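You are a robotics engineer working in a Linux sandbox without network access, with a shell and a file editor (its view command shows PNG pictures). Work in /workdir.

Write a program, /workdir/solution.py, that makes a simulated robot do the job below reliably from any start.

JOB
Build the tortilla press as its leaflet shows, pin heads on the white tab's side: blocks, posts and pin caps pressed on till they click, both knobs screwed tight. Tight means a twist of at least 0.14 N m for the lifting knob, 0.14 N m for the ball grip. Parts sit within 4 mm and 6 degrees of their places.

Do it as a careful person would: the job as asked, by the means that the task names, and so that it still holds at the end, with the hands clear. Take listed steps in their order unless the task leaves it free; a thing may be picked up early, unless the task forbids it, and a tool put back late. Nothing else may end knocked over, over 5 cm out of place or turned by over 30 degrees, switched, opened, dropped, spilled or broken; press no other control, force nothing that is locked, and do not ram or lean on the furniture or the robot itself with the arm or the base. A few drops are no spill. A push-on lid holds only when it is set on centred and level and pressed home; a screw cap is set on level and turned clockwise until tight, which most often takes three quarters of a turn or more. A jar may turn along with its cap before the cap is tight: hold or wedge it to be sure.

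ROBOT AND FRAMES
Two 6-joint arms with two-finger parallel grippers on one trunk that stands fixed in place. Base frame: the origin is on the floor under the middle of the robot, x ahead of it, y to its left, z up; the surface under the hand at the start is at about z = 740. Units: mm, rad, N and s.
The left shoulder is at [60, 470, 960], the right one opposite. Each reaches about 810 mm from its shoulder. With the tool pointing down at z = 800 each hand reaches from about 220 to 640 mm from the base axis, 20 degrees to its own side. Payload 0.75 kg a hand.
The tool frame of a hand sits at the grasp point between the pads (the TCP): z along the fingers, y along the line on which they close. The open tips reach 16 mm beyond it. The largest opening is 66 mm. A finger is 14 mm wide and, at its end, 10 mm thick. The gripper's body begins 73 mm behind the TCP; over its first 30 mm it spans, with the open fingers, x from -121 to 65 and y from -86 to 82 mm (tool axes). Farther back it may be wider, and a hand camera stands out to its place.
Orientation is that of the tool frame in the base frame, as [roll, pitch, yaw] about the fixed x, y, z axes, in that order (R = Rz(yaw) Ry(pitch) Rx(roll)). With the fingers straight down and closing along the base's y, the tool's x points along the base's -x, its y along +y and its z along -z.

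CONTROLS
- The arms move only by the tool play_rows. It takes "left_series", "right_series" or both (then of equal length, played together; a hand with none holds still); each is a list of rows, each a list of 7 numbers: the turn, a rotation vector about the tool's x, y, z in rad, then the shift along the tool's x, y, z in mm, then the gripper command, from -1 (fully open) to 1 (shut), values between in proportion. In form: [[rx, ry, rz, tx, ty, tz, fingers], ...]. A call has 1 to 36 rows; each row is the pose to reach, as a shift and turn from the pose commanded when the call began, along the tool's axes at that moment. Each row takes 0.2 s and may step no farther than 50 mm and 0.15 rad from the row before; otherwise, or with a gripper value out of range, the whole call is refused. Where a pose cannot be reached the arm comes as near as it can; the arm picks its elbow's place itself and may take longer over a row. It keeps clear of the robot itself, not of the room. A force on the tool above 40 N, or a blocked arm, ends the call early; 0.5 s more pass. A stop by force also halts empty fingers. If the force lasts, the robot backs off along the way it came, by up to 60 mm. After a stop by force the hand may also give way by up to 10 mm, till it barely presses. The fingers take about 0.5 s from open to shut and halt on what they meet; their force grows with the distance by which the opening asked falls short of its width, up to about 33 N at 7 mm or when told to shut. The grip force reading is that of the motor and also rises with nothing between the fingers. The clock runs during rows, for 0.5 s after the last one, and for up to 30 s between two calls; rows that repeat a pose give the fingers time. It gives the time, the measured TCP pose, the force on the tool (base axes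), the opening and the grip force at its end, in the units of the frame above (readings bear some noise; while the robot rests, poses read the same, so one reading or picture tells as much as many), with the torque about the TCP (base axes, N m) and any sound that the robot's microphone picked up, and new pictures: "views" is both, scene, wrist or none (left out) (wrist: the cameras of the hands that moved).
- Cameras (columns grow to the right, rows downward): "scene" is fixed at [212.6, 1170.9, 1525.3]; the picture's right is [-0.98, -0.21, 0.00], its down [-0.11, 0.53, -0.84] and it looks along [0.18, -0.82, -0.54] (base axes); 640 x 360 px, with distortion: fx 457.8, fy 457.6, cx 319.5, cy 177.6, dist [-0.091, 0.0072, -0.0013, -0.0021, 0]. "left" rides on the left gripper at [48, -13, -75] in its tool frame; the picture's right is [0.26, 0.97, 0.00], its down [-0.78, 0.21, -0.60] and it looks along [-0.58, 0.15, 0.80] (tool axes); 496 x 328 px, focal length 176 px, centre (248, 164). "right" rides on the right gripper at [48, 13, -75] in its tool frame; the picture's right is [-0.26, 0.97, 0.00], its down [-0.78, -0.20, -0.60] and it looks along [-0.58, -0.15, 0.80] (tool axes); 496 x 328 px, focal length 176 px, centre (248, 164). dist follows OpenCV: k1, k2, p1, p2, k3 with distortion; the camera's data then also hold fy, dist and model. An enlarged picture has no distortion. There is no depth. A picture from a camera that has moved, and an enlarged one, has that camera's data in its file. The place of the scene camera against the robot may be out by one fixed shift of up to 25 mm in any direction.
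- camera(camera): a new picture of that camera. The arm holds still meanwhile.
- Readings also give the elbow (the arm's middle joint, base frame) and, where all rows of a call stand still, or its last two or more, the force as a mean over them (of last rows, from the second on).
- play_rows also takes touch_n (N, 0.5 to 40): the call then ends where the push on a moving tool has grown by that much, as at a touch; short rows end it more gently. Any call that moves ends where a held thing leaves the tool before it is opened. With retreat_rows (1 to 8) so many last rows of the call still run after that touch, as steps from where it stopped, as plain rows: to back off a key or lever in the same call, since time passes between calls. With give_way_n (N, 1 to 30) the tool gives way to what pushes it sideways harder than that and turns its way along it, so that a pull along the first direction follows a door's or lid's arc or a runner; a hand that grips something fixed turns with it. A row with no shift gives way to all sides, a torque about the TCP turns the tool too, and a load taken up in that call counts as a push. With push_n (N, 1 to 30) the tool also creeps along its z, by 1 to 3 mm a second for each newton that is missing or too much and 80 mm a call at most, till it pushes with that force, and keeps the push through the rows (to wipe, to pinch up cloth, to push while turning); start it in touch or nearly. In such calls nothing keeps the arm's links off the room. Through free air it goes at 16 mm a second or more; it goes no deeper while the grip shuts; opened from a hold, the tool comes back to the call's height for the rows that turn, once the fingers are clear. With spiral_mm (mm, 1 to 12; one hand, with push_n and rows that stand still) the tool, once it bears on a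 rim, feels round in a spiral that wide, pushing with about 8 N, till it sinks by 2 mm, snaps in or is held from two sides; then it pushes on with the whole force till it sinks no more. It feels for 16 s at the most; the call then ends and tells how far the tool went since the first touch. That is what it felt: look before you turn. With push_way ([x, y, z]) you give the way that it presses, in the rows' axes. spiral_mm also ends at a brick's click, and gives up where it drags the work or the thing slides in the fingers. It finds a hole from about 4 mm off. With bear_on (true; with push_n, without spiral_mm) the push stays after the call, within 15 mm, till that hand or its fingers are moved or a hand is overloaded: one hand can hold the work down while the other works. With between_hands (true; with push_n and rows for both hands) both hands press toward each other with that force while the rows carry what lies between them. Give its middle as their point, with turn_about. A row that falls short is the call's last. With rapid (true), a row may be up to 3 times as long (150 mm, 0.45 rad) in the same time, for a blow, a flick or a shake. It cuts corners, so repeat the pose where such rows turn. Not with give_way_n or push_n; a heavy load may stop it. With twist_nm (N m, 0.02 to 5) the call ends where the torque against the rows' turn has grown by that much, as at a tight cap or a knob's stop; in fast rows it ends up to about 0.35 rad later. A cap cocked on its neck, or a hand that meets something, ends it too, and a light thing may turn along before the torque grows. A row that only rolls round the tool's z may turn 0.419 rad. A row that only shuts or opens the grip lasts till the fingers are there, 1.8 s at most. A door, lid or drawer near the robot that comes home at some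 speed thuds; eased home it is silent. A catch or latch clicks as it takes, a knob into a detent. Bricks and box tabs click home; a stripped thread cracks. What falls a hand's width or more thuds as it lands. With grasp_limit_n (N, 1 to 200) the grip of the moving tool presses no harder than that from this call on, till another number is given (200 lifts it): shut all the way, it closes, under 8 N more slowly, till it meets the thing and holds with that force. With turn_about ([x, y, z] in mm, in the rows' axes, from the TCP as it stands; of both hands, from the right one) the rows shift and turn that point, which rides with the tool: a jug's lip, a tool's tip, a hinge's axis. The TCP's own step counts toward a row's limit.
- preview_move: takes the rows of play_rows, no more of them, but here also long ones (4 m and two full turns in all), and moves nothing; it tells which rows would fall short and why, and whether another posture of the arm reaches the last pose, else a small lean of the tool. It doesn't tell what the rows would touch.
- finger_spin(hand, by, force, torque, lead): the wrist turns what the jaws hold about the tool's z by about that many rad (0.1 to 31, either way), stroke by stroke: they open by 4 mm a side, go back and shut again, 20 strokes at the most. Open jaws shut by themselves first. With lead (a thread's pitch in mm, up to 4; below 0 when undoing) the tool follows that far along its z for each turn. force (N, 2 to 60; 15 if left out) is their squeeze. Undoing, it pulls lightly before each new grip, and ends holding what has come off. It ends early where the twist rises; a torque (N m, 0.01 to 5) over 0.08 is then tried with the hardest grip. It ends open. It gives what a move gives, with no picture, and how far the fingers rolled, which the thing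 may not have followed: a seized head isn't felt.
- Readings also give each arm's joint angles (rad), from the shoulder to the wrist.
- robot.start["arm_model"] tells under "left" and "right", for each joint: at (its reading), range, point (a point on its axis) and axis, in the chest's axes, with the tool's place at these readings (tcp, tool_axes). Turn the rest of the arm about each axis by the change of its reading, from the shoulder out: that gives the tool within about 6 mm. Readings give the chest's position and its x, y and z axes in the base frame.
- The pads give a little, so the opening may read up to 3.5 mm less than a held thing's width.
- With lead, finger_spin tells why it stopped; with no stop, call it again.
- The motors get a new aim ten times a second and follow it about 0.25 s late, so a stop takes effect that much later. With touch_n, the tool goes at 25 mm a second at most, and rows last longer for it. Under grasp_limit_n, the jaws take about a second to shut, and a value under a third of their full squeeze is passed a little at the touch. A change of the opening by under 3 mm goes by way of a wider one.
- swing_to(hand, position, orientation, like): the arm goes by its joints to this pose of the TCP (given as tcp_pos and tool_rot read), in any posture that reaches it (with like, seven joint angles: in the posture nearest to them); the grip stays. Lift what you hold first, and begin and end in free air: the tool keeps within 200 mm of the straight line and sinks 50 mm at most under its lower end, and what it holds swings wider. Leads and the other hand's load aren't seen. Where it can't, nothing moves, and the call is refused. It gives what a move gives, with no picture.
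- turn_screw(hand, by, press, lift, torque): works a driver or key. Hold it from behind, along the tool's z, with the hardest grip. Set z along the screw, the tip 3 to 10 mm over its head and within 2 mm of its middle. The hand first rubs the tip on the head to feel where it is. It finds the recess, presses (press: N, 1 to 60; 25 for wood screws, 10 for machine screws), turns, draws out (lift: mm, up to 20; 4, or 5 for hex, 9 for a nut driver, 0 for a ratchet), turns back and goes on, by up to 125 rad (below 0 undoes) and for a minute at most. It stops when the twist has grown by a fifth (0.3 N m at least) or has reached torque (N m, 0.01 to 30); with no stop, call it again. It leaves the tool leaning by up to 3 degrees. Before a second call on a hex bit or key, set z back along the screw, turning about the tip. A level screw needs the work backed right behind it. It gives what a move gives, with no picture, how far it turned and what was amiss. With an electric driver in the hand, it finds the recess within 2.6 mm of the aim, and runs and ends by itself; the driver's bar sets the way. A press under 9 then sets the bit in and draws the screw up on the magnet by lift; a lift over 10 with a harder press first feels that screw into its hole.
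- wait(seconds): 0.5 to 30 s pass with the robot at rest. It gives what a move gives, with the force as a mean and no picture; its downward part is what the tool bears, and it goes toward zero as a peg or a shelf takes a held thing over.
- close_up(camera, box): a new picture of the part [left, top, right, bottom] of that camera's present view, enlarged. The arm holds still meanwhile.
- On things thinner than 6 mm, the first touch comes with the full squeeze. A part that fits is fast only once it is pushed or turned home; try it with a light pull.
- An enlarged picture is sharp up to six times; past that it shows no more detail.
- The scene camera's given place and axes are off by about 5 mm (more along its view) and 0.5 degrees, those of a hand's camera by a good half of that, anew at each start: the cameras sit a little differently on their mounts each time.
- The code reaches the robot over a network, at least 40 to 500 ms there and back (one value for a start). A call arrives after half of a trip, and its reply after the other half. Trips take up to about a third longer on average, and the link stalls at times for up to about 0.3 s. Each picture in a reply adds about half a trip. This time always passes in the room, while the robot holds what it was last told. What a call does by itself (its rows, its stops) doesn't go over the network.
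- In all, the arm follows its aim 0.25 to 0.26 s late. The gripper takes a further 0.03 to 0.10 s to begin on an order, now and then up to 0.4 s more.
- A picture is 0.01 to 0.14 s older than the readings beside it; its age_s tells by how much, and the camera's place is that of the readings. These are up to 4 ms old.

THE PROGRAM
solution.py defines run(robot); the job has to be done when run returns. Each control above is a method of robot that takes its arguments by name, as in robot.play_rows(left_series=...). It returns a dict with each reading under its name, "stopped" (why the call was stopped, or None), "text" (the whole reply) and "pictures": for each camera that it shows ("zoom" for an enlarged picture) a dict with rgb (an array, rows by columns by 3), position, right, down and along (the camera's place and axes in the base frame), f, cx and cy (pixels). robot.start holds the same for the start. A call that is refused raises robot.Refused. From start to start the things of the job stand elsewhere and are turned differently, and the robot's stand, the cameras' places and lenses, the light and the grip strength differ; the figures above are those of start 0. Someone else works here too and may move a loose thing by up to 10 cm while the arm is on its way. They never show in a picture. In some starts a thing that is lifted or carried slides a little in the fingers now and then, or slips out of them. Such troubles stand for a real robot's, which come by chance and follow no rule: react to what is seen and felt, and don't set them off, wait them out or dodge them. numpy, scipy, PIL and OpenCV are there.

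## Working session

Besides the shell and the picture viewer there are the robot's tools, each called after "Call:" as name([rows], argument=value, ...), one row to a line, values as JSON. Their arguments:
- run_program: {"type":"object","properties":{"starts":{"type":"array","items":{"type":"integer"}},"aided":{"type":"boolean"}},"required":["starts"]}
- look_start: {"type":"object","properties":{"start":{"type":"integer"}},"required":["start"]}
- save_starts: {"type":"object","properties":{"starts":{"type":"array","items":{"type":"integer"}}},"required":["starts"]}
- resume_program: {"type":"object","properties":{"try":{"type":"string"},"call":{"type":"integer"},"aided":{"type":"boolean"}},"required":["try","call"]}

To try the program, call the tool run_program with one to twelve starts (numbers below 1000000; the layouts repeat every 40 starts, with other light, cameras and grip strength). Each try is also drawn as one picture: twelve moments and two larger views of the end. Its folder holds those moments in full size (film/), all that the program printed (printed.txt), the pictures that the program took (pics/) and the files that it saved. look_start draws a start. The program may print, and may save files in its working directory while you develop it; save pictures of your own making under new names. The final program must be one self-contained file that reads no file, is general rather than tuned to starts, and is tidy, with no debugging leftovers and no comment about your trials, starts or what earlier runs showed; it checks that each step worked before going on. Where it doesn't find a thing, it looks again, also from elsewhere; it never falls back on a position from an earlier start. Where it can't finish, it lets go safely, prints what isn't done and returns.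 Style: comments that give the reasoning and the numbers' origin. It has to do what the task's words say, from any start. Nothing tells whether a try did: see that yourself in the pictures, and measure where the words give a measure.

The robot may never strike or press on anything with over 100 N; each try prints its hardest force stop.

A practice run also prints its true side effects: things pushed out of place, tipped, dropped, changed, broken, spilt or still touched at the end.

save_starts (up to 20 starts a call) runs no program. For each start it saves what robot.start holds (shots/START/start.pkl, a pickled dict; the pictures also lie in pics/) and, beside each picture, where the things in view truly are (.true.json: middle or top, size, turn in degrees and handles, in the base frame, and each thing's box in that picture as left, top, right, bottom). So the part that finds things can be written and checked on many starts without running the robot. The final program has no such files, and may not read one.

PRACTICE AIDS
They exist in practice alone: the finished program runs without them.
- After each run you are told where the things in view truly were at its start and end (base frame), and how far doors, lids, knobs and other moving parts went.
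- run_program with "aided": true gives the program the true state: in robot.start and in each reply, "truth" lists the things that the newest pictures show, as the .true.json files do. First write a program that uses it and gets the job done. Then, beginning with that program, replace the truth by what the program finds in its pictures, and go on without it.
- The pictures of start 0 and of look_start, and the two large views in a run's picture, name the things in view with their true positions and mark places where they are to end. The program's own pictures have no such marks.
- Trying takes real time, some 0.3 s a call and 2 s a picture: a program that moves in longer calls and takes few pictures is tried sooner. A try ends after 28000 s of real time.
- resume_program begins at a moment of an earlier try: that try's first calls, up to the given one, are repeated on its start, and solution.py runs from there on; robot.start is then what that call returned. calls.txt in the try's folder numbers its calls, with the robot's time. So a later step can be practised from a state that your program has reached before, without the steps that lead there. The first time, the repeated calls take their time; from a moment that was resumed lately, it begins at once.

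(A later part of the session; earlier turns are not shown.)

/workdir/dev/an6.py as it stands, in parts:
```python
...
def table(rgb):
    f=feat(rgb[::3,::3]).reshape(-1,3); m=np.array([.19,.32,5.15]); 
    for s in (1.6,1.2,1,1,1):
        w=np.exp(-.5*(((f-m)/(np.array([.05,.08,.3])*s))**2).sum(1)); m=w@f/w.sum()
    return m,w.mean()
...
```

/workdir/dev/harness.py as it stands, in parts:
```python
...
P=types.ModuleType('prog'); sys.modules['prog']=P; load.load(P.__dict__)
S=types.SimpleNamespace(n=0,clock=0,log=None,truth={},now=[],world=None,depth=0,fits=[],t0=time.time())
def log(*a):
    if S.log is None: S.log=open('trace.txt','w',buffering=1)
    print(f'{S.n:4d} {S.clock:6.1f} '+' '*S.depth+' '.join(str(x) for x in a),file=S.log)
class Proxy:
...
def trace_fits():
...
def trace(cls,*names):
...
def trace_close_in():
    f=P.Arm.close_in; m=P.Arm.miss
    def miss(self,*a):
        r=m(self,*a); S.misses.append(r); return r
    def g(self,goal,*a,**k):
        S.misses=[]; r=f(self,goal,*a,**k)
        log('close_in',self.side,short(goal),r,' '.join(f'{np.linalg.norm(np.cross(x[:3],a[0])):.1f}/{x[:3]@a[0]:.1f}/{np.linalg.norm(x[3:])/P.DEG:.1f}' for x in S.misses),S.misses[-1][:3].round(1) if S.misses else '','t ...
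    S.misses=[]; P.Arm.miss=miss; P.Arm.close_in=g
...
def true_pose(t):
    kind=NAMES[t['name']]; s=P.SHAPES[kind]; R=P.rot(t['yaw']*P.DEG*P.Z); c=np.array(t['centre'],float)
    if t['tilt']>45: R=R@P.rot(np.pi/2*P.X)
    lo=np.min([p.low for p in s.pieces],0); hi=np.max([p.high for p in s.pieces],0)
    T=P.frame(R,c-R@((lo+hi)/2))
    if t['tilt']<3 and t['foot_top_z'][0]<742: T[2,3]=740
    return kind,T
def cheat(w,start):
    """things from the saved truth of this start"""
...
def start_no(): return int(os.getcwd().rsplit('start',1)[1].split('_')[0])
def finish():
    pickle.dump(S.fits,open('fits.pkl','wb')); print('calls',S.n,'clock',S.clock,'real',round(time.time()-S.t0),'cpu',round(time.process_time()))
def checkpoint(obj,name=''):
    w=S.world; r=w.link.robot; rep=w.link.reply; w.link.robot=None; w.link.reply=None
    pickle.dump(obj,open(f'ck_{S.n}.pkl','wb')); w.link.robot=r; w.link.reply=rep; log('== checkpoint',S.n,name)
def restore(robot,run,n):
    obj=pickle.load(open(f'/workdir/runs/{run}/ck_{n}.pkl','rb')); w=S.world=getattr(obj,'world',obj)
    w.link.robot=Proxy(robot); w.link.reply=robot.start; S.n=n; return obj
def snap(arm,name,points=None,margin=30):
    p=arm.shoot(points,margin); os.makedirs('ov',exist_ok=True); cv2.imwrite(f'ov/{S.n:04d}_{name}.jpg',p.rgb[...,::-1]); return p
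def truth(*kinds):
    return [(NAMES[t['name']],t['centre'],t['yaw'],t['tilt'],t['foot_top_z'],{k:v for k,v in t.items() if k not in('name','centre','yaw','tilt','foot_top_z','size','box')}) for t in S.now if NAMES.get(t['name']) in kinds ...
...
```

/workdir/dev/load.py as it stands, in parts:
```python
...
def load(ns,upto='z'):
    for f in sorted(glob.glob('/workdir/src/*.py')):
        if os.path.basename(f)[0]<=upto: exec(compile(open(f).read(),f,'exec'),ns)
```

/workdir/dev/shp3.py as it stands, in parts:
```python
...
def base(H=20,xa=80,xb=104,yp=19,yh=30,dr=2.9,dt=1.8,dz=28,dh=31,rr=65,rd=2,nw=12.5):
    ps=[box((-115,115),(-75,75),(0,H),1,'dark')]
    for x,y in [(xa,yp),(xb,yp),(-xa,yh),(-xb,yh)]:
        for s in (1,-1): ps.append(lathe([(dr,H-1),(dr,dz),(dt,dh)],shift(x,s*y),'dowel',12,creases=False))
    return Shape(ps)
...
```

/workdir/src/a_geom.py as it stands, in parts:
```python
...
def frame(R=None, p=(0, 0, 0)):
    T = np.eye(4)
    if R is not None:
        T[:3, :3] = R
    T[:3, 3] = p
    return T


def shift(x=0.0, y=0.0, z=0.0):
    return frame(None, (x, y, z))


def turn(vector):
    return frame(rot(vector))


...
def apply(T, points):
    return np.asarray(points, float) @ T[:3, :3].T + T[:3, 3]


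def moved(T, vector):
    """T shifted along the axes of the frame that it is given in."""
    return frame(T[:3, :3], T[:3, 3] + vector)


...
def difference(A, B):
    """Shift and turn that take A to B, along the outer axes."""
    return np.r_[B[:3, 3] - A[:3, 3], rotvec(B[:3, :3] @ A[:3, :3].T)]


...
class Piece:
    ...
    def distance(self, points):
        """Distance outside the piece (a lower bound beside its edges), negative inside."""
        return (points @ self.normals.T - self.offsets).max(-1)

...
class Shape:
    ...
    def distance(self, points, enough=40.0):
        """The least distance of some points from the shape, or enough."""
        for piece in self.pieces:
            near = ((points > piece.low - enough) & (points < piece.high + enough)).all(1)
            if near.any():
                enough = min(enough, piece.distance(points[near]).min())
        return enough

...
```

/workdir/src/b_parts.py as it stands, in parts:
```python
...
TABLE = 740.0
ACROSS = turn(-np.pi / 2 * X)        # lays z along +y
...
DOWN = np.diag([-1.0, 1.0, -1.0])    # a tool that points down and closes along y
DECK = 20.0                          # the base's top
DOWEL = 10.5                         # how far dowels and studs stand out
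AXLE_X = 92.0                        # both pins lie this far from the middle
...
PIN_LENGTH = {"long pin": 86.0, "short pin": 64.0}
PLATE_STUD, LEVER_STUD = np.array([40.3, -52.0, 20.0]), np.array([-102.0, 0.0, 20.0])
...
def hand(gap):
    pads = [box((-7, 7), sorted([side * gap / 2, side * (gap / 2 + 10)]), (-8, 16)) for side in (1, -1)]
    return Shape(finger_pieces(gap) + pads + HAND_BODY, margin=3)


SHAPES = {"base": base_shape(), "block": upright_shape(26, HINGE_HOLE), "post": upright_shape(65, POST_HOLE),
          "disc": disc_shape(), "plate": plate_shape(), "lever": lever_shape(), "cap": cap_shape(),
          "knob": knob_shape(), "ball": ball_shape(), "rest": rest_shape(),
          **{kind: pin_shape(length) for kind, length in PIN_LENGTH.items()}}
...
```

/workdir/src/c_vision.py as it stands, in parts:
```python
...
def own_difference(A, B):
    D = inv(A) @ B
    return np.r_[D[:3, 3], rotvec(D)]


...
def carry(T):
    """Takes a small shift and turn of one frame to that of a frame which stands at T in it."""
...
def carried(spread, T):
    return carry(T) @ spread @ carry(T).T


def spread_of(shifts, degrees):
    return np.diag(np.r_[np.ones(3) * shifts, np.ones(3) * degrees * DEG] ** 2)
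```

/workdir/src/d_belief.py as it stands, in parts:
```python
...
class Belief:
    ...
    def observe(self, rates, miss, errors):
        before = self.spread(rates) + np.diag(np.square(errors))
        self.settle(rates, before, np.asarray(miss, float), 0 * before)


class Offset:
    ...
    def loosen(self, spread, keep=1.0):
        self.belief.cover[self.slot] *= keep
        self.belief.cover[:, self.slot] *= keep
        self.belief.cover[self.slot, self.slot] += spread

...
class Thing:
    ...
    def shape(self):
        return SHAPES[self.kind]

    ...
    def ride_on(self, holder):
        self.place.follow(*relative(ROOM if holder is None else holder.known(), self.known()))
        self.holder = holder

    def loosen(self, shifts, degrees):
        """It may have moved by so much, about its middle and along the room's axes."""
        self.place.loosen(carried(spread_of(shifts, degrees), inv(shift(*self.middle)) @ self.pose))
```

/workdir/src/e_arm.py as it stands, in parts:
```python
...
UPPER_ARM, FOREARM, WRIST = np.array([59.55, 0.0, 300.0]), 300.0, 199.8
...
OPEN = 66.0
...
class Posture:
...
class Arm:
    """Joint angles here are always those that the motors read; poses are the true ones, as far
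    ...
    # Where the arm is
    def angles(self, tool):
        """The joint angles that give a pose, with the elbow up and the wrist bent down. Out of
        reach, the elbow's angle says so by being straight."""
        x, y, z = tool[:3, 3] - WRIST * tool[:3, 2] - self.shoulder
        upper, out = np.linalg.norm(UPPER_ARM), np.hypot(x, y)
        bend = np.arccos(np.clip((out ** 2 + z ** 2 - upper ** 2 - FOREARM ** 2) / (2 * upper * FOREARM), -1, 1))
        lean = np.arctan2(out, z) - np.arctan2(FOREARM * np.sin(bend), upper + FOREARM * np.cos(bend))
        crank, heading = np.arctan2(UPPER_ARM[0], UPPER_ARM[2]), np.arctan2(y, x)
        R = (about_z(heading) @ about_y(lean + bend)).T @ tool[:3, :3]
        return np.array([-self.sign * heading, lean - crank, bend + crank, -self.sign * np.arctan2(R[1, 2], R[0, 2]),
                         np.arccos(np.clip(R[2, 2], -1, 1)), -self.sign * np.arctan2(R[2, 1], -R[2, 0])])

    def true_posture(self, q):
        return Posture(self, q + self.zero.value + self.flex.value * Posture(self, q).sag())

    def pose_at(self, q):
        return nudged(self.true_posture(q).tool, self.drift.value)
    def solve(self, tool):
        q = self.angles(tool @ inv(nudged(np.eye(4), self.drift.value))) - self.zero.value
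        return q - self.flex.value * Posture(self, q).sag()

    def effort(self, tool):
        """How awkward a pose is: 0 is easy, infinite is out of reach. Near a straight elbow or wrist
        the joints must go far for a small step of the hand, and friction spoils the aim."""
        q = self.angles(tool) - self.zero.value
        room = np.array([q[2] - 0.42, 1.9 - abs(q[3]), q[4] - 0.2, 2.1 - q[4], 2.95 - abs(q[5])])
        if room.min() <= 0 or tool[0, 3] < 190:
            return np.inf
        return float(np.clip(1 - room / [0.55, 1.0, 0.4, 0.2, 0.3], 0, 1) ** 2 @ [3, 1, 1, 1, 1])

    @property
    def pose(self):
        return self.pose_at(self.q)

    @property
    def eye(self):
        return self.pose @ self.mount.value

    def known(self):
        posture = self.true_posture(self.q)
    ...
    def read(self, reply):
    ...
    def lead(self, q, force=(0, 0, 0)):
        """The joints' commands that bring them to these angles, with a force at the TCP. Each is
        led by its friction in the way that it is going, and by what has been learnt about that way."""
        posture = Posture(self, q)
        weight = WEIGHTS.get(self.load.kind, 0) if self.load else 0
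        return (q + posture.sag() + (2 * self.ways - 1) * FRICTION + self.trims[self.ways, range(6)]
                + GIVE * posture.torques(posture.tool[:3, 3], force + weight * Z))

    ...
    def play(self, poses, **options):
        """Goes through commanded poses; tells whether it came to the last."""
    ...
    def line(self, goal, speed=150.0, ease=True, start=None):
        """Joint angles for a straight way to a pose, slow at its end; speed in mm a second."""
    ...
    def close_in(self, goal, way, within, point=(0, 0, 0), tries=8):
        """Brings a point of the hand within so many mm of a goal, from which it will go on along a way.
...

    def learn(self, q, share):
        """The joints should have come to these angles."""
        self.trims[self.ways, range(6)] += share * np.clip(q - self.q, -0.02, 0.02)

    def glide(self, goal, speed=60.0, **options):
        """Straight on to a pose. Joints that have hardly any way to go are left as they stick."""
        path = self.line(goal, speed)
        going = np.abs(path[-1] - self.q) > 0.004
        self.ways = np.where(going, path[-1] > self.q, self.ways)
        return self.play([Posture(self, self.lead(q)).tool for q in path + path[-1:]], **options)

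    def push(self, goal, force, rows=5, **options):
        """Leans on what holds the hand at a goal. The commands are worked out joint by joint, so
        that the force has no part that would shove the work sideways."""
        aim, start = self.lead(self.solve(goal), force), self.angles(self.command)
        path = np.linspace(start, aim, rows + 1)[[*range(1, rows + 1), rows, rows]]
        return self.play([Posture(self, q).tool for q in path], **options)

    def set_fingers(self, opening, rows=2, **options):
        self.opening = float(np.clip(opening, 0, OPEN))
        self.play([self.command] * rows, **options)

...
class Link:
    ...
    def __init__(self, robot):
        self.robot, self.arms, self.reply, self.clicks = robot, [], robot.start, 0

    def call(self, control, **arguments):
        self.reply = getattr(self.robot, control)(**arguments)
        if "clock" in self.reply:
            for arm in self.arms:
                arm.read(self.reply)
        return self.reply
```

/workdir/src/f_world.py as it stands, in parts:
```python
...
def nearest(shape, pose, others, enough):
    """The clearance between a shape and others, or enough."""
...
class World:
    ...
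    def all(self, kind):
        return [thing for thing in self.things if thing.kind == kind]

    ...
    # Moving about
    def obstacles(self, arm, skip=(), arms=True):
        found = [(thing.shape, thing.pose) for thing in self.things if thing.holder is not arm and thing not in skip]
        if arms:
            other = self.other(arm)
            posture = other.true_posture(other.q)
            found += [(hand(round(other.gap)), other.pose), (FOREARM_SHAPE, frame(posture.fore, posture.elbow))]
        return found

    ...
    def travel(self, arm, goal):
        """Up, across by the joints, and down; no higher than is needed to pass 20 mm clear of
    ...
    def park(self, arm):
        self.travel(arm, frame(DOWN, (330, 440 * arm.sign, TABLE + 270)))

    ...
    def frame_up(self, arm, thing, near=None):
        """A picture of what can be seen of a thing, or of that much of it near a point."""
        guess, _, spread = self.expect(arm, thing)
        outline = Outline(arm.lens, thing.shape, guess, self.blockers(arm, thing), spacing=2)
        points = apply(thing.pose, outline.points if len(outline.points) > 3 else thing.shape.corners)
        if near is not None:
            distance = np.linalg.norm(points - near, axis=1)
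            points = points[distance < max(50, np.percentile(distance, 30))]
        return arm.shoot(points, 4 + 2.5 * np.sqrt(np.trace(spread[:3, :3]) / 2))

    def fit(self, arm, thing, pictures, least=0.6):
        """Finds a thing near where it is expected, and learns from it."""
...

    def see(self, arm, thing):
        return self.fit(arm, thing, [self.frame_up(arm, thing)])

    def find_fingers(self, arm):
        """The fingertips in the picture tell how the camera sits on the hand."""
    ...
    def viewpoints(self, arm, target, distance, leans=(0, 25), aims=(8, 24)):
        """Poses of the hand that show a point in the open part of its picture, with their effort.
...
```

View /workdir/v/a.png

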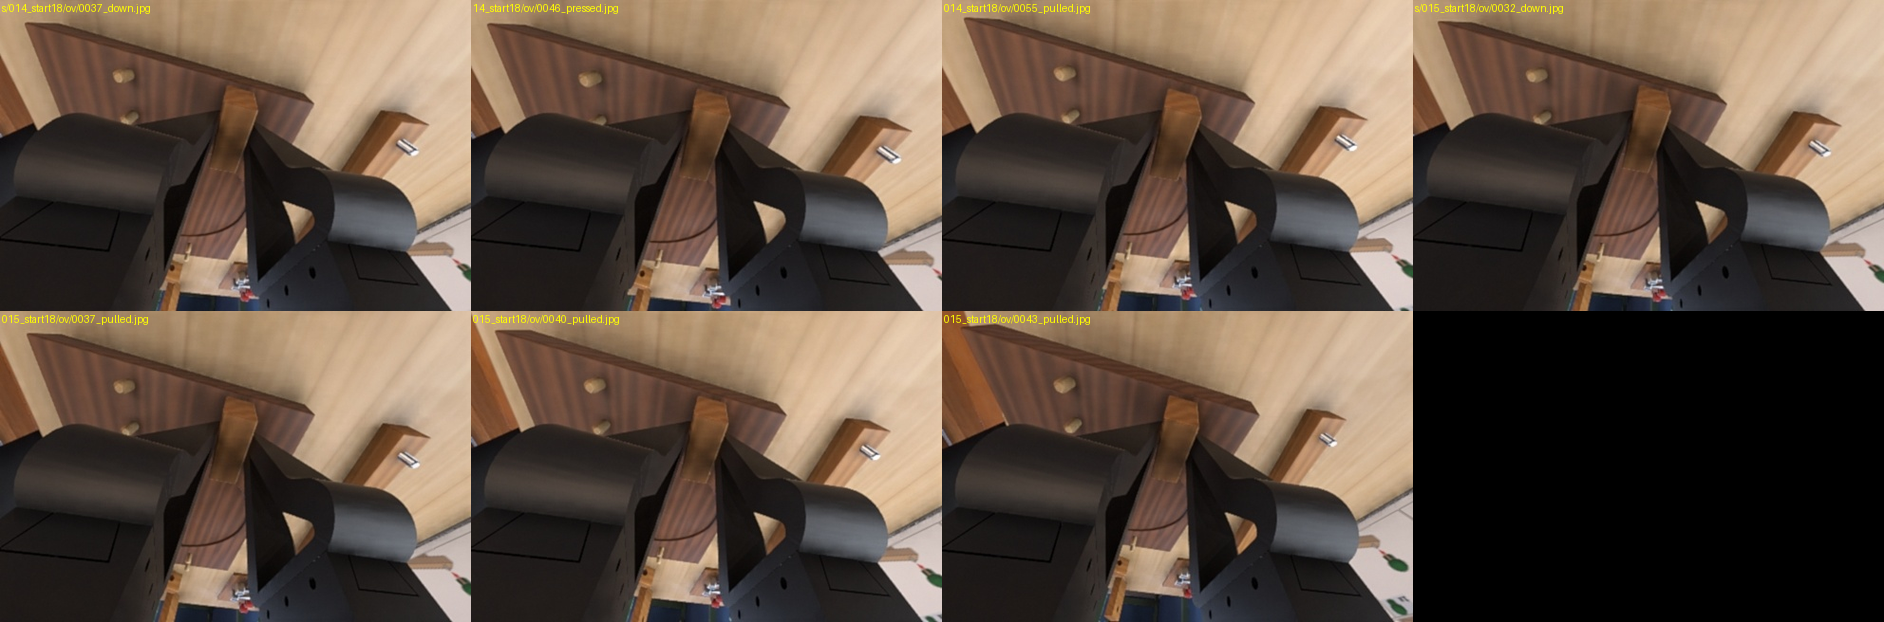

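```bash
cd /workdir && python3 - <<'E'
p='/workdir/src/e_arm.py'; s=open(p).read()
a=s.index("    def angles(self, tool):"); b=s.index("    def true_posture(")
s=s[:a]+'''    def angles(self, tool):
        """The joint angles that give a pose (or each of an array of them), with the elbow up and the
        wrist bent down. Out of reach, the elbow's angle says so by being straight."""
        x, y, z = np.moveaxis(tool[..., :3, 3] - WRIST * tool[..., :3, 2] - self.shoulder, -1, 0)
        upper, out = np.linalg.norm(UPPER_ARM), np.hypot(x, y)
        bend = np.arccos(np.clip((out ** 2 + z ** 2 - upper ** 2 - FOREARM ** 2) / (2 * upper * FOREARM), -1, 1))
        lean = np.arctan2(out, z) - np.arctan2(FOREARM * np.sin(bend), upper + FOREARM * np.cos(bend))
        crank, heading = np.arctan2(UPPER_ARM[0], UPPER_ARM[2]), np.arctan2(y, x)
        c, s, cos, sin = np.cos(heading), np.sin(heading), np.cos(lean + bend), np.sin(lean + bend)
        fore = np.stack([c * cos, s * cos, -sin, -s, c, 0 * c, c * sin, s * sin, cos], -1)
        R = fore.reshape(x.shape + (3, 3)) @ tool[..., :3, :3]
        return np.stack([-self.sign * heading, lean - crank, bend + crank,
                         -self.sign * np.arctan2(R[..., 1, 2], R[..., 0, 2]), np.arccos(np.clip(R[..., 2, 2], -1, 1)),
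                         -self.sign * np.arctan2(R[..., 2, 1], -R[..., 2, 0])], -1)

'''+s[b:]
a=s.index("        q = self.angles(tool) - self.zero.value\n        room"); b=s.index("    @property\n    def pose(self):")
s=s[:a]+'''        _, _, elbow, twist, bend, roll = np.moveaxis(self.angles(tool) - self.zero.value, -1, 0)
        room = np.stack([elbow - 0.42, 1.9 - abs(twist), bend - 0.2, 2.1 - bend, 2.95 - abs(roll)], -1)
        cost = np.clip(1 - room / [0.55, 1.0, 0.4, 0.2, 0.3], 0, 1) ** 2 @ [3, 1, 1, 1, 1]
        return np.where((room.min(-1) > 0) & (tool[..., 0, 3] > 190), cost, np.inf)[()]

'''+s[b:]
a=s.index("    def learn(self, q, share):"); b=s.index("    def push(")
s=s[:a]+'''    def learn(self, q, share):
        """The joints should have come to these angles. Most of the miss holds for either way."""
        step = share * np.clip(q - self.q, -0.02, 0.02)
        self.trims += 0.75 * step
        self.trims[self.ways, range(6)] += 0.25 * step

    def glide(self, goal, speed=60.0, **options):
        """Straight on to a pose. Joints that have hardly any way to go are left as they stick."""
        path = self.line(goal, speed)
        way = path[-1] - self.solve(frame(goal[:3, :3], self.pose[:3, 3]))
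        way = np.where(np.abs(path[-1] - self.q) > 0.02, path[-1] - self.q, way)
        self.ways = np.where(np.abs(way) > 0.008, way > 0, self.ways)
        return self.play([Posture(self, self.lead(q)).tool for q in path + path[-1:]], **options)

'''+s[b:]
s=s.replace('''        if "clock" in self.reply:
''','''        self.heard += [line for line in self.reply["text"].splitlines() if line.startswith("heard")]
        if "clock" in self.reply:
''').replace("self.robot, self.arms, self.reply, self.clicks = robot, [], robot.start, 0","self.robot, self.arms, self.reply, self.heard = robot, [], robot.start, []")
s+='''
    def clicked(self):
        """Whether a part has snapped home since the list of sounds was emptied, and not popped off again."""
        sounds = " ".join(self.heard)
        return sounds.rfind("snap") > sounds.rfind("pop")
'''
open(p,'w').write(s)
p='/workdir/src/b_parts.py'; s=open(p).read()
s=s.replace("DECK = 20.0                          # the base's top\n","FEET = 2.0                           # the base's board stands this far above the table\nDECK = 20.0                          # the base's top\n")
open(p,'w').write(s)
p='/workdir/dev/harness.py'; s=open(p).read()
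s=s.replace("T[2,3]=740\n","T[2,3]=742 if kind=='base' else 740\n")
open(p,'w').write(s)
p='/workdir/src/f_world.py'; s=open(p).read()
s=s.replace("points = points[distance < max(50, np.percentile(distance, 30))]","points = points[distance < max(80, np.percentile(distance, 50))]")
s=s.replace('''    def see(self, arm, thing):
        return self.fit(arm, thing, [self.frame_up(arm, thing)])
''','''    def see(self, arm, thing, near=None):
        least = 0.3 if thing.kind in PIN_LENGTH else 0.45 if thing is arm.load else 0.55
        return self.fit(arm, thing, [self.frame_up(arm, thing, near)], least)
''')
open(p,'w').write(s)
E
cat > src/g_plan.py <<'E'
# ----------------------------------------------------------------------------------------------
# Ways to hold the parts, and the choice among them
# ----------------------------------------------------------------------------------------------
PINCH = 10.0     # the pads take a part about this far along the fingers from the TCP
ROUND = ("knob", "ball", "cap", *PIN_LENGTH)


class Grip:
    """The tool's pose in a part's frame. The fingers close along one of the part's axes. They come
    down along another, leaning by some degrees, till their lowest corner is level with a point."""

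    def __init__(self, point, closing, up, lean, width, room=12.0, cost=0.0):
        R = np.array([np.cross(closing, -up), closing, -up]).T @ rot(-lean * DEG * Y)
        corner = (16 - PINCH) * np.cos(lean * DEG) + 7 * abs(np.sin(lean * DEG))
        self.pose = frame(R, point + corner * up - PINCH * R[:, 2])
        self.width, self.opening, self.cost = width, min(width + room, OPEN), cost


def grips_of(kind):
    ways = {"block": [(8 * Z, Y, Z, 16), (8 * Z, X, Z, 40)],
            "post": [(32 * Z, Y, Z, 16), (48 * Z, Y, Z, 16, 12, 0.2), (32 * Z, X, Z, 40)],
            "disc": [((0, -89, 6.5), Y, Z, 15), ((0, -89, 5), X, Z, 22, 12, 1.0)],
            "plate": [((-4, 0, 23), Y, Z, 30)],
            "lever": [((10, 0, 4), Y, Z, 20)],
            "long pin": [((0, 6, -8), X, -Y, 17, 8)],
            "short pin": [((0, 6, -8), X, -Y, 17, 8)],
            "cap": [((0, 3, 9), X, -Y, 16, 8)],
            "knob": [(6 * Z, Y, Z, 24.5)],
            "ball": [(16 * Z, Y, Z, 30)]}[kind]
    sides = (1,) if kind in ("block", "post", "knob", "ball") else (1, -1)
    return [Grip(point, side * closing, up, lean, *more) for point, closing, up, *more in ways for side in sides
            for lean in (0, 12, 24, 34, 42, -12, -24, -34)]


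GRIPS = {kind: grips_of(kind) for kind in SHAPES if kind not in ("base", "rest")}


def likenesses(kind, pose):
    """The poses in which a part looks the same. One that lies has the first with its x level."""
    if kind in ROUND and abs(pose[2, 2]) < 0.9:
        pose = pose @ turn(np.arctan2(pose[2, 0], -pose[2, 1]) * Z)
    count = 24 if kind in ROUND else 2 if kind in ("block", "post") else 1
    return pose @ np.array([turn(2 * np.pi * k / count * Z) for k in range(count)])


def on_table(kind):
    """How a part is best laid on the table."""
    if kind in PIN_LENGTH:
        return shift(z=TABLE + 8.5) @ turn(-4.5 / PIN_LENGTH[kind] * X) @ ACROSS
    return shift(z=TABLE + 8) @ ACROSS if kind == "cap" else shift(z=TABLE)


def awkward(arm, tools):
    """A leaning tool sees and presses less well, and a slanting grip rolls the part as it shuts."""
    cost = arm.effort(tools) + 2 * (1 + tools[..., 2, 2]) + 6 * tools[..., 2, 1] ** 2
    return np.where(tools[..., 2, 2] < -0.6, cost, np.inf)


class Hold:
    """One hand on a part that stands in some pose."""

    def __init__(self, cost=np.inf, arm=None, grip=None, pose=None):
        self.cost, self.arm, self.grip, self.pose = cost, arm, grip, pose


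class Planner:
    def __init__(self, world):
        self.world = world

    def hold(self, arm, part, grip, poses, opening):
        """Of some poses of a part, the one in which an arm holds it best by a grip."""
        obstacles = self.world.obstacles(arm, [part], arms=False)
        costs, best = awkward(arm, poses @ grip.pose), Hold()
        for k in np.argsort(costs):
            if costs[k] >= best.cost:
                break
            tools = [moved(poses[k] @ grip.pose, lift * Z) for lift in (0, 25)]
            room = min(nearest(hand(round(opening)), tool, obstacles, 5) for tool in tools)
            cost = costs[k] + (5 - room) / 8 + grip.cost / 2
            if room > 0.8 and cost < best.cost:
                best = Hold(cost, arm, grip, poses[k])
        return best

    def holds(self, part, poses, arms, letting_go=False):
        return [self.hold(arm, part, grip, poses, grip.width + 6 if letting_go else grip.opening)
                for arm in arms for grip in GRIPS[part.kind]]

    def plan(self, part, goals, arms):
        """How to take a part up and how to put it down. Where no hand does well at both its place
        and the goal, it is put down on the way, where the other hand or another grip gets it."""
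        takes = self.holds(part, likenesses(part.kind, part.pose), self.world.arms)
        puts = self.holds(part, goals, arms, letting_go=True)
        pairs = [(take.cost + 2 * put.cost, take, put) for take in takes for put in puts
                 if take.grip is put.grip and take.arm is put.arm]
        cost, take, put = min(pairs, key=lambda pair: pair[0], default=(np.inf, None, None))
        takes, puts = (sorted([hold for hold in holds if hold.arm], key=lambda hold: hold.cost)[:8] for holds in (takes, puts))
        if takes and puts and cost > takes[0].cost + 2 * puts[0].cost + RELAY:
            relay = self.relay(part, takes, puts)
            if relay[0] + RELAY < cost:
                return *relay[1:], False
        if np.isinf(cost):
            raise Trouble(f"no hand can take the {part.kind} to its place")
        return take, put, True

    def free_spots(self, part):
        """Poses on the table with 12 mm of room all round the part."""
        obstacles = self.world.obstacles(None, [part], arms=False)
        lying = on_table(part.kind)
        lying = moved(lying, -apply(lying, part.shape.middle) * [1, 1, 0])
        edge = part.shape.reach + 15
        turns = [turn(yaw * DEG * Z) @ lying for yaw in range(0, 1 if part.kind in ("knob", "ball") else 360, 20)]
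        spots = []
        for x, y in itertools.product(np.arange(EDGES[0] + edge, 620, 22), np.arange(EDGES[1] + edge, 480, 22)):
            point = np.array([[x, y, TABLE + 4]])
            if all(shape.distance(apply(inv(pose), point), 200) > min(edge, 35) + 8 for shape, pose in obstacles):
                spots += [shift(x, y) @ pose for pose in turns]
        return np.array(spots)

    def relay(self, part, takes, puts):
        spots = self.free_spots(part)
        alike = inv(spots[0]) @ likenesses(part.kind, spots[0])
        there, on = ([weight * hold.cost + awkward(hold.arm, spots[:, None] @ (alike @ hold.grip.pose)).min(1) for hold in holds]
                     for weight, holds in ((1, takes), (2, puts)))
        costs, best = np.min(there, 0) + np.min(on, 0), (np.inf, None, None)
        obstacles = self.world.obstacles(None, [part], arms=False)
        for k in np.argsort(costs)[:200]:
            if costs[k] >= best[0] - 0.2:
                break
            if nearest(part.shape, moved(spots[k], 12 * Z), obstacles, 10) < 10:
                continue
            take, put = takes[np.argmin(np.array(there)[:, k])], puts[np.argmin(np.array(on)[:, k])]
            down, up = (self.hold(hold.arm, part, hold.grip, spots[k] @ alike, hold.grip.opening) for hold in (take, put))
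            cost = take.cost + down.cost + up.cost + 2 * put.cost
            if cost < best[0]:
                best = (cost, take, down)
        return best


RELAY = 1.5      # what a stop on the way costs, in the measure of Arm.effort
EDGES = (250.0, -255.0)


class Trouble(Exception):
    pass
E
cat > src/h_skills.py <<'E'
# ----------------------------------------------------------------------------------------------
# Handling the parts
# ----------------------------------------------------------------------------------------------
class Hands:
    def __init__(self, world):
        self.world, self.planner = world, Planner(world)

    def go(self, arm, goal):
        world, other = self.world, self.world.other(arm)
        if np.linalg.norm(other.pose[:2, 3] - (330, 440 * other.sign)) > 30:
            world.park(other)
        if not world.travel(arm, goal):
            raise Trouble("the arm was stopped on its way")

    def pick(self, part, take):
        world, arm, grip = self.world, take.arm, take.grip
        hold = inv(part.pose) @ take.pose @ grip.pose
        arm.opening = grip.opening
        self.go(arm, moved(part.pose @ hold, 55 * Z))
        if not world.see(arm, part):
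            raise Trouble(f"the {part.kind} is not where it was")
        clear = max(apply(part.pose, part.shape.corners)[:, 2].max() - apply(part.pose @ hold, 16 * Z)[2] + 3, 12)
        arm.close_in(moved(part.pose @ hold, clear * Z), -Z, 3.0)
        world.see(arm, part)
        arm.close_in(moved(part.pose @ hold, clear * Z), -Z, 1.2)
        arm.glide(part.pose @ hold)
        arm.set_fingers(0)
        if not -4.5 < arm.gap - grip.width < 2:
            raise Trouble(f"the fingers missed the {part.kind}")
        part.ride_on(arm)
        arm.load, arm.hold = part, hold
        # The pads centre the part and square it to their faces.
        at_pads = hold @ shift(z=PINCH)
        part.place.loosen(carried(spread_of([0.7, 3, 0.5], [5, 2, 8]), inv(at_pads)))
        pose, rates = part.place.value @ at_pads, carry(at_pads) @ part.place.rates
        world.belief.observe(rates[[1, 3, 5]], own_difference(pose, shift(z=PINCH))[[1, 3, 5]], [0.3, 0.8 * DEG, 0.8 * DEG])
        arm.glide(moved(arm.pose, 30 * Z))
        self.see_load(arm)
        return inv(take.pose @ grip.pose) @ part.pose

    def see_load(self, arm):
        part = arm.load
        for shifts, degrees in ((0.5, 1.5), (4, 10)):
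            part.place.loosen(carried(spread_of([shifts, 0.1, shifts], [0.2, degrees, 0.2]), inv(arm.hold @ shift(z=PINCH))))
            if self.world.see(arm, part):
                return
        raise Trouble(f"the {part.kind} can't be seen in the fingers")

    def let_go(self, arm, holder=None, room=6):
        part = arm.load
        part.ride_on(holder)
        arm.load = None
        arm.set_fingers(arm.gap + room + 2)
        return part

    def fetch(self, part, host, seat, arms=None):
        """Gets a part into a hand that can put it in a seat. Gives the hand, and the seat as the
        part is turned."""
        for _ in range(4):
            take, put, direct = self.planner.plan(part, likenesses(part.kind, host.pose @ seat), arms or self.world.arms)
            goal = put.pose @ inv(take.pose) @ part.pose
            seat_now = inv(host.pose) @ goal
            self.pick(part, take)
            if direct:
                return take.arm, seat_now
            self.set_down(take.arm, goal)
        raise Trouble(f"the {part.kind} didn't get to the right hand")

    def set_down(self, arm, goal):
        part = arm.load

        def tool(above):
            return moved(goal, above * Z) @ inv(part.place.value)

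        self.go(arm, tool(25))
        self.see_load(arm)
        arm.close_in(tool(8), -Z, 3.0)
        arm.glide(tool(-1), 25)
        self.let_go(arm, room=10)
        arm.glide(moved(arm.pose, 55 * Z))
        part.loosen([1.5, 1.5, 1], [1, 1, 3])
        self.world.see(arm, part)
E
cat > dev/dry2.py <<'E'
import sys; sys.path.insert(0,'/workdir/dev')
from harness import *
from prog import *
SEATS=[('block',shift(-92,30,20)),('block',shift(-92,-30,20)),('post',shift(92,19,20)),('post',shift(92,-19,20)),('disc',shift(z=18)),('plate',shift(.5,0,22)),('long pin',shift(-92,-38,32)@ACROSS),('knob',shift(.5,0,22)@shift(*PLATE_STUD)),('lever',shift(-10.5,0,60)),('short pin',shift(92,-27,70)@ACROSS),('cap',shift(-92,39,32)@ACROSS),('cap',shift(92,28,70)@ACROSS),('ball',shift(-112.5,0,80))]
def lean(h): return round(np.arccos(-(h.pose@h.grip.pose)[2,2])/DEG)
if __name__=='__main__':
 for n in map(int,sys.argv[1:]):
    st=pickle.load(open(f'/workdir/shots/{n}/start.pkl','rb'))
    class R: start=st; Refused=Exception
    S.truth={}; w=World(R()); cheat(w,n); L,Rr=w.arms; H=Hands(w); base=w.all('base')[0]; out=[]; t=time.time()
    for kind,seat in SEATS:
        ps=[p for p in w.all(kind) if p.holder is None]
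        if not ps: out.append(kind+' none'); continue
        part=ps[0]; txt=kind+':'
        try:
          for k in range(3):
            take,put,direct=H.planner.plan(part,likenesses(kind,base.pose@seat),w.arms)
            txt+=f' {take.arm.side[0]}{take.cost:.1f}/{lean(take)}>{put.cost:.1f}/{lean(put)}'+('' if direct else f'@{put.pose[0,3]:.0f},{put.pose[1,3]:.0f}')
            part.place.value=put.pose
            if direct: break
        except Trouble as e: txt+=' FAIL'
        part.place.value=base.pose@seat; part.ride_on(base); out.append(txt)
    print(n,f'{time.time()-t:.0f}s','; '.join(out))
E
python3 dev/dry2.py 18 1 4 10 12
```

```text
18 11s block: l0.0/0>0.0/0; block: l0.0/0>0.0/0; post: l1.1/34>0.4/34; post: l0.3/24>0.3/24; disc: l0.1/12>0.1/12; plate: l0.0/0>0.0/0; long pin: FAIL; knob: l0.0/0>0.0/0; lever: l0.1/0>0.2/0; short pin: FAIL; cap: l1.7/42>0.6/42@326,38 l0.0/12>0.6/12; cap: r2.6/42>0.6/42@368,7 l0.0/0>0.3/0; ball: r0.7/42>0.5/42@287,24 l0.0/0>0.0/0
1 18s block: r0.7/34>0.4/34@310,3 l0.0/0>0.0/0; block: r0.0/0>0.0/0@310,-19 l0.0/0>0.0/0; post: r0.0/12>0.1/12; post: r0.0/12>0.0/12; disc: l0.0/0>0.1/0; plate: l0.0/0>0.0/0; long pin: FAIL; knob: r0.0/12>0.1/12; lever: l0.5/24>0.3/24; short pin: FAIL; cap: r0.6/24>0.2/24@291,-28 l0.0/0>0.3/0; cap: r0.4/0>0.0/0@280,-81 l0.1/12>1.6/19; ball: r0.0/0>0.0/0@287,-20 l0.0/0>0.0/0
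4 15s block: r0.2/24>0.2/24; block: l0.0/12>0.0/12; post: r1.8/42>0.5/42@368,105 l0.0/0>0.0/0; post: r0.1/12>0.0/12@346,17 l0.0/0>0.0/0; disc: l0.0/0>0.1/0; plate: l0.0/0>0.0/0; long pin: FAIL; knob: l0.0/0>0.0/0; lever: l0.5/12>0.2/12; short pin: FAIL; cap: r1.3/12>0.6/12; cap: r0.4/0>0.0/0@305,-30 l0.0/0>0.3/0; ball: r0.2/24>0.2/24
10 16s block: r0.0/12>0.0/12@332,3 l0.0/0>0.0/0; block: r0.0/0>0.0/0@332,3 l0.0/0>0.0/0; post: r0.2/24>0.2/24; post: r0.2/24>0.2/24; disc: l0.1/0>0.1/0; plate: l0.0/0>0.0/0; long pin: FAIL; knob: r0.2/24>0.2/24; lever: FAIL; short pin: FAIL; cap: r0.6/24>0.2/24@322,-17 l0.0/0>0.3/0; cap: r0.5/12>0.0/12@327,-55 l0.1/12>3.2/32; ball: l0.2/24>0.2/24
12 19s block: r0.8/42>0.6/42; block: FAIL; post: r0.0/0>0.0/0; post: r0.0/0>0.0/0; disc: l0.3/0>0.1/0; plate: l0.0/0>0.0/0; long pin: FAIL; knob: r0.0/0>0.0/0; lever: l0.2/12>0.2/12; short pin: FAIL; cap: r0.5/12>0.2/12@280,-103 l0.2/12>0.4/12; cap: r0.4/0>0.3/0; ball: r0.5/42>0.5/42
```

```bash
cd /workdir && python3 - <<'E'
p='/workdir/src/f_world.py'; s=open(p).read()
s=s.replace("""        found = [(thing.shape, thing.pose) for thing in self.things if thing.holder is not arm and thing not in skip]
        if arms:
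""","""        found = [(thing.shape, thing.pose) for thing in self.things if thing not in skip and not (arm and thing is arm.load)]
        if arm:
""").replace("def obstacles(self, arm, skip=(), arms=True):","def obstacles(self, arm=None, skip=()):")
open(p,'w').write(s)
p='/workdir/src/g_plan.py'; s=open(p).read()
s=s.replace("self.world.obstacles(arm, [part], arms=False)","self.world.obstacles(skip=[part])").replace("self.world.obstacles(None, [part], arms=False)","self.world.obstacles(skip=[part])")
s=s.replace('''"lever": [((10, 0, 4), Y, Z, 20)],''','''"lever": [((30, 0, 4), Y, Z, 20), ((-10, 0, 4), Y, Z, 20, 12, 0.5), ((-50, 0, 4), Y, Z, 20, 12, 2.0)],''')
open(p,'w').write(s)
p='/workdir/src/h_skills.py'; s=open(p).read()
s+='''
    def line_up(self, fitting):
        """Carries the load to the mouth of its seat, looking at both on the way."""
        arm, world = fitting.arm, self.world
        self.go(arm, moved(fitting.tool(fitting.lead_in + 6), 25 * Z))
        if not world.see(arm, fitting.host):
            raise Trouble(f"the {fitting.host.kind} is not where it was")
        self.see_load(arm)
        arm.close_in(fitting.tool(fitting.lead_in + 5), fitting.way, 3.0)
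        world.see(arm, fitting.host)
        self.see_load(arm)

    def enter(self, fitting, depth):
        """Tries the mouth, and then round about it, till the load goes some mm in."""
        arm = fitting.arm
        for aside in SEARCH:
            fitting.aside = np.array(aside)
            arm.close_in(fitting.tool(fitting.lead_in + 3), fitting.way, 0.8, fitting.nose, tries=4)
            arm.glide(fitting.tool(fitting.lead_in - depth), 20)
            if fitting.short() > fitting.lead_in - depth / 2:
                arm.glide(fitting.tool(fitting.lead_in - depth - 1), 20)
            self.see_load(arm)
            if fitting.short() < fitting.lead_in - depth / 2:
                return
            arm.glide(fitting.tool(fitting.lead_in + 5))
        raise Trouble(f"the {arm.load.kind} doesn't go in")


SEARCH = [(0, 0), (0, 0), (0, 1.5), (0, -1.5), (1.5, 0), (-1.5, 0)]


class Fitting:
    """A held part on its way into a seat on a host. It meets the host lead_in mm before it is home,
    with its nose (a point of its own). inward is the way in, in the seat's axes."""

    def __init__(self, arm, host, seat, lead_in, nose=(0, 0, 0), inward=-Z):
        self.arm, self.part, self.host, self.seat = arm, arm.load, host, seat
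        self.lead_in, self.own_nose, self.inward, self.aside = lead_in, np.array(nose, float), inward, np.zeros(2)

    @property
    def way(self):
        return (self.host.pose @ self.seat)[:3, :3] @ self.inward

    @property
    def nose(self):
        return apply(self.part.place.value, self.own_nose)

    def tool(self, short):
        return self.host.pose @ self.seat @ shift(*(np.r_[self.aside, 0] - short * self.inward)) @ inv(self.part.place.value)

    def miss(self):
        return apply(inv(self.host.pose @ self.seat) @ self.part.pose, self.own_nose) - self.own_nose

    def short(self):
        return -self.miss() @ self.inward
'''
open(p,'w').write(s)
p='/workdir/dev/harness.py'; s=open(p).read()
s+='''def off(f):
    return f'miss {f.miss().round(1)} turn {(P.own_difference(f.host.pose@f.seat,f.part.pose)[3:]/P.DEG).round(1)}'
def trace_all():
    trace_fits(); trace_close_in(); trace(P.World,'travel'); trace(P.Hands,'pick','let_go','set_down','fetch','enter','line_up')
    g=P.Arm.glide
    def glide(self,goal,*a,**k):
        r=g(self,goal,*a,**k); f=getattr(S,'fitting',None)
        log('glide',self.side,short(goal),r,'left',P.difference(self.pose,goal)[:3].round(1),'F',self.force,off(f) if f and f.arm is self and f.part is self.load else ''); return r
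    P.Arm.glide=glide
    i=P.Fitting.__init__
    def init(self,*a,**k): i(self,*a,**k); S.fitting=self
    P.Fitting.__init__=init
    sf=P.Arm.set_fingers
    def set_fingers(self,o,*a,**k): sf(self,o,*a,**k); log('fingers',self.side,round(o,1),'gap',self.gap)
    P.Arm.set_fingers=set_fingers
    pl=P.Planner.plan
    def plan(self,part,*a,**k):
        t=time.process_time(); r=pl(self,part,*a,**k); lean=lambda h:round(np.arccos(-(h.pose@h.grip.pose)[2,2])/P.DEG)
        log('plan',short(part),r[0].arm.side,'width',r[0].grip.width,f'{r[0].cost:.1f}/{lean(r[0])} > {r[1].cost:.1f}/{lean(r[1])}',short(r[1].pose),r[2],f'cpu {time.process_time()-t:.1f}'); return r
    P.Planner.plan=plan
'''
open(p,'w').write(s)
E
cat > solution.py <<'E'
import sys; sys.path.insert(0,'/workdir/dev')
from harness import *
from prog import *
RESUME=None
def run(robot):
    trace_all()
    if RESUME: H=restore(robot,*RESUME); w=H.world
    else:
        w=S.world=World(Proxy(robot)); cheat(w,start_no()); H=Hands(w); H.done=0; base=w.all('base')[0]
        for a in w.arms: w.park(a)
        for a in w.arms[::-1]:
            H.go(a,w.viewpoints(a,np.array([400,100*a.sign,750]),260)[0][1]); w.find_fingers(a); w.see(a,base)
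    L,R=w.arms; base=w.all('base')[0]
    def loose(kind): return min([t for t in w.all(kind) if t.holder is None],key=lambda t:np.linalg.norm(t.middle-base.middle))
    def leave(f,holder):
        H.let_go(f.arm,holder); f.arm.glide(moved(f.arm.pose,50*Z)); f.part.loosen(1,1.5); holder.loosen([1,1,.1],[.1,.1,.5]); w.see(f.arm,holder); w.see(f.arm,f.part); log('END',f.part.kind,off(f),truth(f.part.kind,'base')); snap(f.arm,'end')
    def upright(kind,seat):
        arm,seat=H.fetch(loose(kind),base,seat); f=Fitting(arm,base,seat,DOWEL); H.line_up(f); w.link.heard=[]; H.enter(f,6)
        for short in (0,-2,-4,-7):
            arm.glide(f.tool(short),20)
            if w.link.clicked(): break
        leave(f,base)
    def lay(kind,seat,lead,depth,nose):
        arm,seat=H.fetch(loose(kind),base,seat); f=Fitting(arm,base,seat,lead,nose); H.line_up(f); checkpoint(H,'lined up'); snap(arm,'lined'); H.enter(f,depth)
        arm.glide(f.tool(-1),20); H.see_load(arm); log(off(f)); leave(f,base)
    steps=[(upright,'block',shift(-92,30,20)),(upright,'block',shift(-92,-30,20)),(upright,'post',shift(92,19,20)),(upright,'post',shift(92,-19,20)),
      (lay,'disc',shift(z=18),2,3,(0,0,0)),(lay,'plate',shift(.5,0,22),24,10,(-92,0,0))]
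    try:
        for f,*a in steps[H.done:]:
            f(*a); H.done+=1; checkpoint(H,f'done {H.done}')
    except Exception: traceback.print_exc()
    finally: finish()
E
python3 dev/dry2.py 12
```

```text
12 13s block: r0.8/42>0.6/42; block: r0.3/34>2.4/34@574,25 l0.4/34>0.3/34; post: r0.0/0>0.0/0; post: r0.0/0>0.0/0; disc: l0.3/0>0.1/0; plate: l0.0/0>0.0/0; long pin: FAIL; knob: r0.0/0>0.0/0; lever: l0.2/12>0.2/12; short pin: FAIL; cap: r0.5/12>0.0/12@275,-149 l0.3/24>0.7/24; cap: r0.4/0>0.3/0; ball: r0.5/42>0.5/42
```

Call:
run_program(starts=[18,1,14], aided=true)

```text
start 18: the program ran to its end; ended at 272 s after 161 calls; force stops 0; side effects: p plate is still touched; picture: runs/016_start18/film.png
truly, at the start (base frame, mm): press base middle [421.0, 276.0, 756.0], turned -90.0 degrees; pressing disc middle [655.0, 534.0, 751.0], turned 179.0 degrees; top plate middle [426.0, 520.0, 759.0], turned 74.0 degrees; press lever middle [582.0, 285.0, 756.0], turned -81.0 degrees; long pin middle [579.0, 91.0, 758.0], turned 90.0 degrees; short pin middle [568.0, 57.0, 758.0], turned 90.0 degrees; hinge block middle [355.0, 109.0, 753.0], turned 80.0 degrees; hinge block middle [417.0, 73.0, 753.0], turned -34.0 degrees; lever post middle [645.0, 151.0, 773.0], turned 105.0 degrees; lever post middle [428.0, -38.0, 773.0], turned 109.0 degrees; pin cap middle [575.0, 23.0, 757.0], turned 90.0 degrees; pin cap middle [575.0, -11.0, 757.0], turned 90.0 degrees; lifting knob middle [347.0, -2.0, 750.0], turned -109.0 degrees; ball grip middle [644.0, -74.0, 759.0], turned -27.0 degrees; pin rest middle [575.0, 40.0, 748.0], turned -90.0 degrees
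truly, at the end (base frame, mm): press base middle [421.0, 276.0, 756.0], turned -89.0 degrees; pressing disc middle [403.0, 276.0, 770.0], turned -88.0 degrees; top plate middle [422.0, 289.0, 843.0], turned -89.0 degrees; press lever middle [582.0, 285.0, 756.0], turned -81.0 degrees; long pin middle [579.0, 91.0, 758.0], turned 90.0 degrees; hinge block middle [450.0, 368.0, 775.0], turned 91.0 degrees; hinge block middle [390.0, 367.0, 775.0], turned -89.0 degrees; lever post middle [403.0, 184.0, 795.0], turned 91.0 degrees; lifting knob middle [347.0, -2.0, 750.0], turned -109.0 degrees; ball grip middle [644.0, -74.0, 759.0], turned -27.0 degrees; pin rest middle [575.0, 40.0, 748.0], turned -90.0 degrees; tortilla press leaflet middle [814.0, 217.0, 873.0], turned -95.0 degrees
Traceback (most recent call last):
  File "solution.py", line 30, in run
    f(*a); H.done+=1; checkpoint(H,f'done {H.done}')
    ~^^^^
  File "solution.py", line 24, in lay
    arm,seat=H.fetch(loose(kind),base,seat); f=Fitting(arm,base,seat,lead,nose); H.line_up(f); checkpoint(H,'lined up'); snap(arm,'lined'); H.enter(f,depth)
                                                                                 ~~~~~~~~~^^^
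  File "/workdir/dev/harness.py", line 71, in g
    try: r=f(self,*a,**k)
           ~^^^^^^^^^^^^^
  File "/workdir/src/h_skills.py", line 89, in line_up
    raise Trouble(f"the {fitting.host.kind} is not where it was")
prog.Trouble: the base is not where it was
calls 161 clock 271.7 real 363 cpu 23

start 1: the program ran to its end; ended at 287 s after 172 calls; force stops 0; side effects: none; picture: runs/016_start1/film.png
truly, at the start (base frame, mm): press base middle [401.0, 105.0, 756.0], turned -91.0 degrees; pressing disc middle [520.0, 375.0, 751.0], turned -91.0 degrees; top plate middle [347.0, 388.0, 759.0], turned -86.0 degrees; press lever middle [541.0, 111.0, 756.0], turned -104.0 degrees; long pin middle [529.0, -60.0, 758.0], turned 90.0 degrees; short pin middle [518.0, -94.0, 758.0], turned 90.0 degrees; hinge block middle [669.0, -144.0, 753.0], turned -136.0 degrees; hinge block middle [383.0, -176.0, 753.0], turned -19.0 degrees; lever post middle [411.0, -67.0, 773.0], turned 36.0 degrees; lever post middle [320.0, -92.0, 773.0], turned 16.0 degrees; pin cap middle [525.0, -127.0, 757.0], turned 90.0 degrees; pin cap middle [525.0, -161.0, 757.0], turned 90.0 degrees; lifting knob middle [387.0, -126.0, 750.0], turned 28.0 degrees; ball grip middle [532.0, -211.0, 759.0], turned -7.0 degrees; pin rest middle [525.0, -110.0, 748.0], turned -90.0 degrees; tortilla press leaflet middle [776.0, 173.0, 873.0], turned -87.0 degrees
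truly, at the end (base frame, mm): press base middle [401.0, 105.0, 756.0], turned -91.0 degrees; pressing disc middle [520.0, 375.0, 751.0], turned -91.0 degrees; top plate middle [347.0, 388.0, 759.0], turned -86.0 degrees; press lever middle [541.0, 111.0, 756.0], turned -104.0 degrees; long pin middle [529.0, -60.0, 758.0], turned 90.0 degrees; short pin middle [518.0, -94.0, 758.0], turned 90.0 degrees; hinge block middle [374.0, 198.0, 775.0], turned -91.0 degrees; hinge block middle [434.0, 197.0, 775.0], turned 90.0 degrees; lever post middle [418.0, 13.0, 795.0], turned 89.0 degrees; lever post middle [310.0, -58.0, 748.0], turned 16.0 degrees; pin cap middle [525.0, -127.0, 757.0], turned 90.0 degrees; pin cap middle [525.0, -161.0, 757.0], turned 90.0 degrees; lifting knob middle [387.0, -126.0, 750.0], turned 28.0 degrees; ball grip middle [532.0, -211.0, 759.0], turned -7.0 degrees; pin rest middle [525.0, -110.0, 748.0], turned -90.0 degrees; sieve disc middle [350.0, 585.0, 751.0], turned 90.0 degrees
Traceback (most recent call last):
  File "solution.py", line 30, in run
    f(*a); H.done+=1; checkpoint(H,f'done {H.done}')
    ~^^^^
  File "solution.py", line 18, in upright
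    arm,seat=H.fetch(loose(kind),base,seat); f=Fitting(arm,base,seat,DOWEL); H.line_up(f); w.link.heard=[]; H.enter(f,6)
             ~~~~~~~^^^^^^^^^^^^^^^^^^^^^^^
  File "/workdir/dev/harness.py", line 71, in g
    try: r=f(self,*a,**k)
           ~^^^^^^^^^^^^^
  File "/workdir/src/h_skills.py", line 63, in fetch
    self.pick(part, take)
    ~~~~~~~~~^^^^^^^^^^^^
  File "/workdir/dev/harness.py", line 71, in g
    try: r=f(self,*a,**k)
           ~^^^^^^^^^^^^^
  File "/workdir/src/h_skills.py", line 21, in pick
    raise Trouble(f"the {part.kind} is not where it was")
prog.Trouble: the post is not where it was
calls 172 clock 286.6 real 379 cpu 23

start 14: the program ran to its end; ended at 273 s after 181 calls; force stops 0; side effects: none; picture: runs/016_start14/film.png
truly, at the start (base frame, mm): press base middle [353.0, 224.0, 756.0], turned -85.0 degrees; pressing disc middle [549.0, 440.0, 751.0], turned -90.0 degrees; top plate middle [374.0, 466.0, 759.0], turned -95.0 degrees; press lever middle [560.0, 212.0, 756.0], turned -93.0 degrees; long pin middle [497.0, 58.0, 758.0], turned 92.0 degrees; short pin middle [487.0, 23.0, 758.0], turned 92.0 degrees; hinge block middle [413.0, -104.0, 753.0], turned -174.0 degrees; hinge block middle [498.0, 157.0, 753.0], turned -147.0 degrees; lever post middle [499.0, 278.0, 773.0], turned 94.0 degrees; lever post middle [376.0, -4.0, 773.0], turned -84.0 degrees; pin cap middle [496.0, -10.0, 757.0], turned 92.0 degrees; pin cap middle [497.0, -44.0, 757.0], turned 92.0 degrees; lifting knob middle [290.0, -77.0, 750.0], turned -76.0 degrees; ball grip middle [589.0, -65.0, 759.0], turned -16.0 degrees; pin rest middle [495.0, 7.0, 748.0], turned -88.0 degrees; tortilla press leaflet middle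 [754.0, 178.0, 873.0], turned -89.0 degrees
truly, at the end (base frame, mm): press base middle [353.0, 224.0, 756.0], turned -85.0 degrees; pressing disc middle [334.0, 222.0, 770.0], turned -85.0 degrees; top plate middle [350.0, 241.0, 783.0], turned -85.0 degrees; press lever middle [560.0, 212.0, 756.0], turned -93.0 degrees; long pin middle [497.0, 58.0, 758.0], turned 92.0 degrees; short pin middle [487.0, 23.0, 758.0], turned 92.0 degrees; hinge block middle [374.0, 318.0, 775.0], turned -84.0 degrees; lever post middle [381.0, 134.0, 795.0], turned -85.0 degrees; lever post middle [343.0, 130.0, 795.0], turned -85.0 degrees; pin cap middle [496.0, -10.0, 757.0], turned 92.0 degrees; pin cap middle [497.0, -44.0, 757.0], turned 92.0 degrees; lifting knob middle [290.0, -77.0, 750.0], turned -76.0 degrees; ball grip middle [589.0, -65.0, 759.0], turned -16.0 degrees; pin rest middle [495.0, 7.0, 748.0], turned -88.0 degrees; tortilla press leaflet middle [754.0, 178.0, 873.0], turned -89.0 degrees
calls 181 clock 272.2 real 388 cpu 29
```

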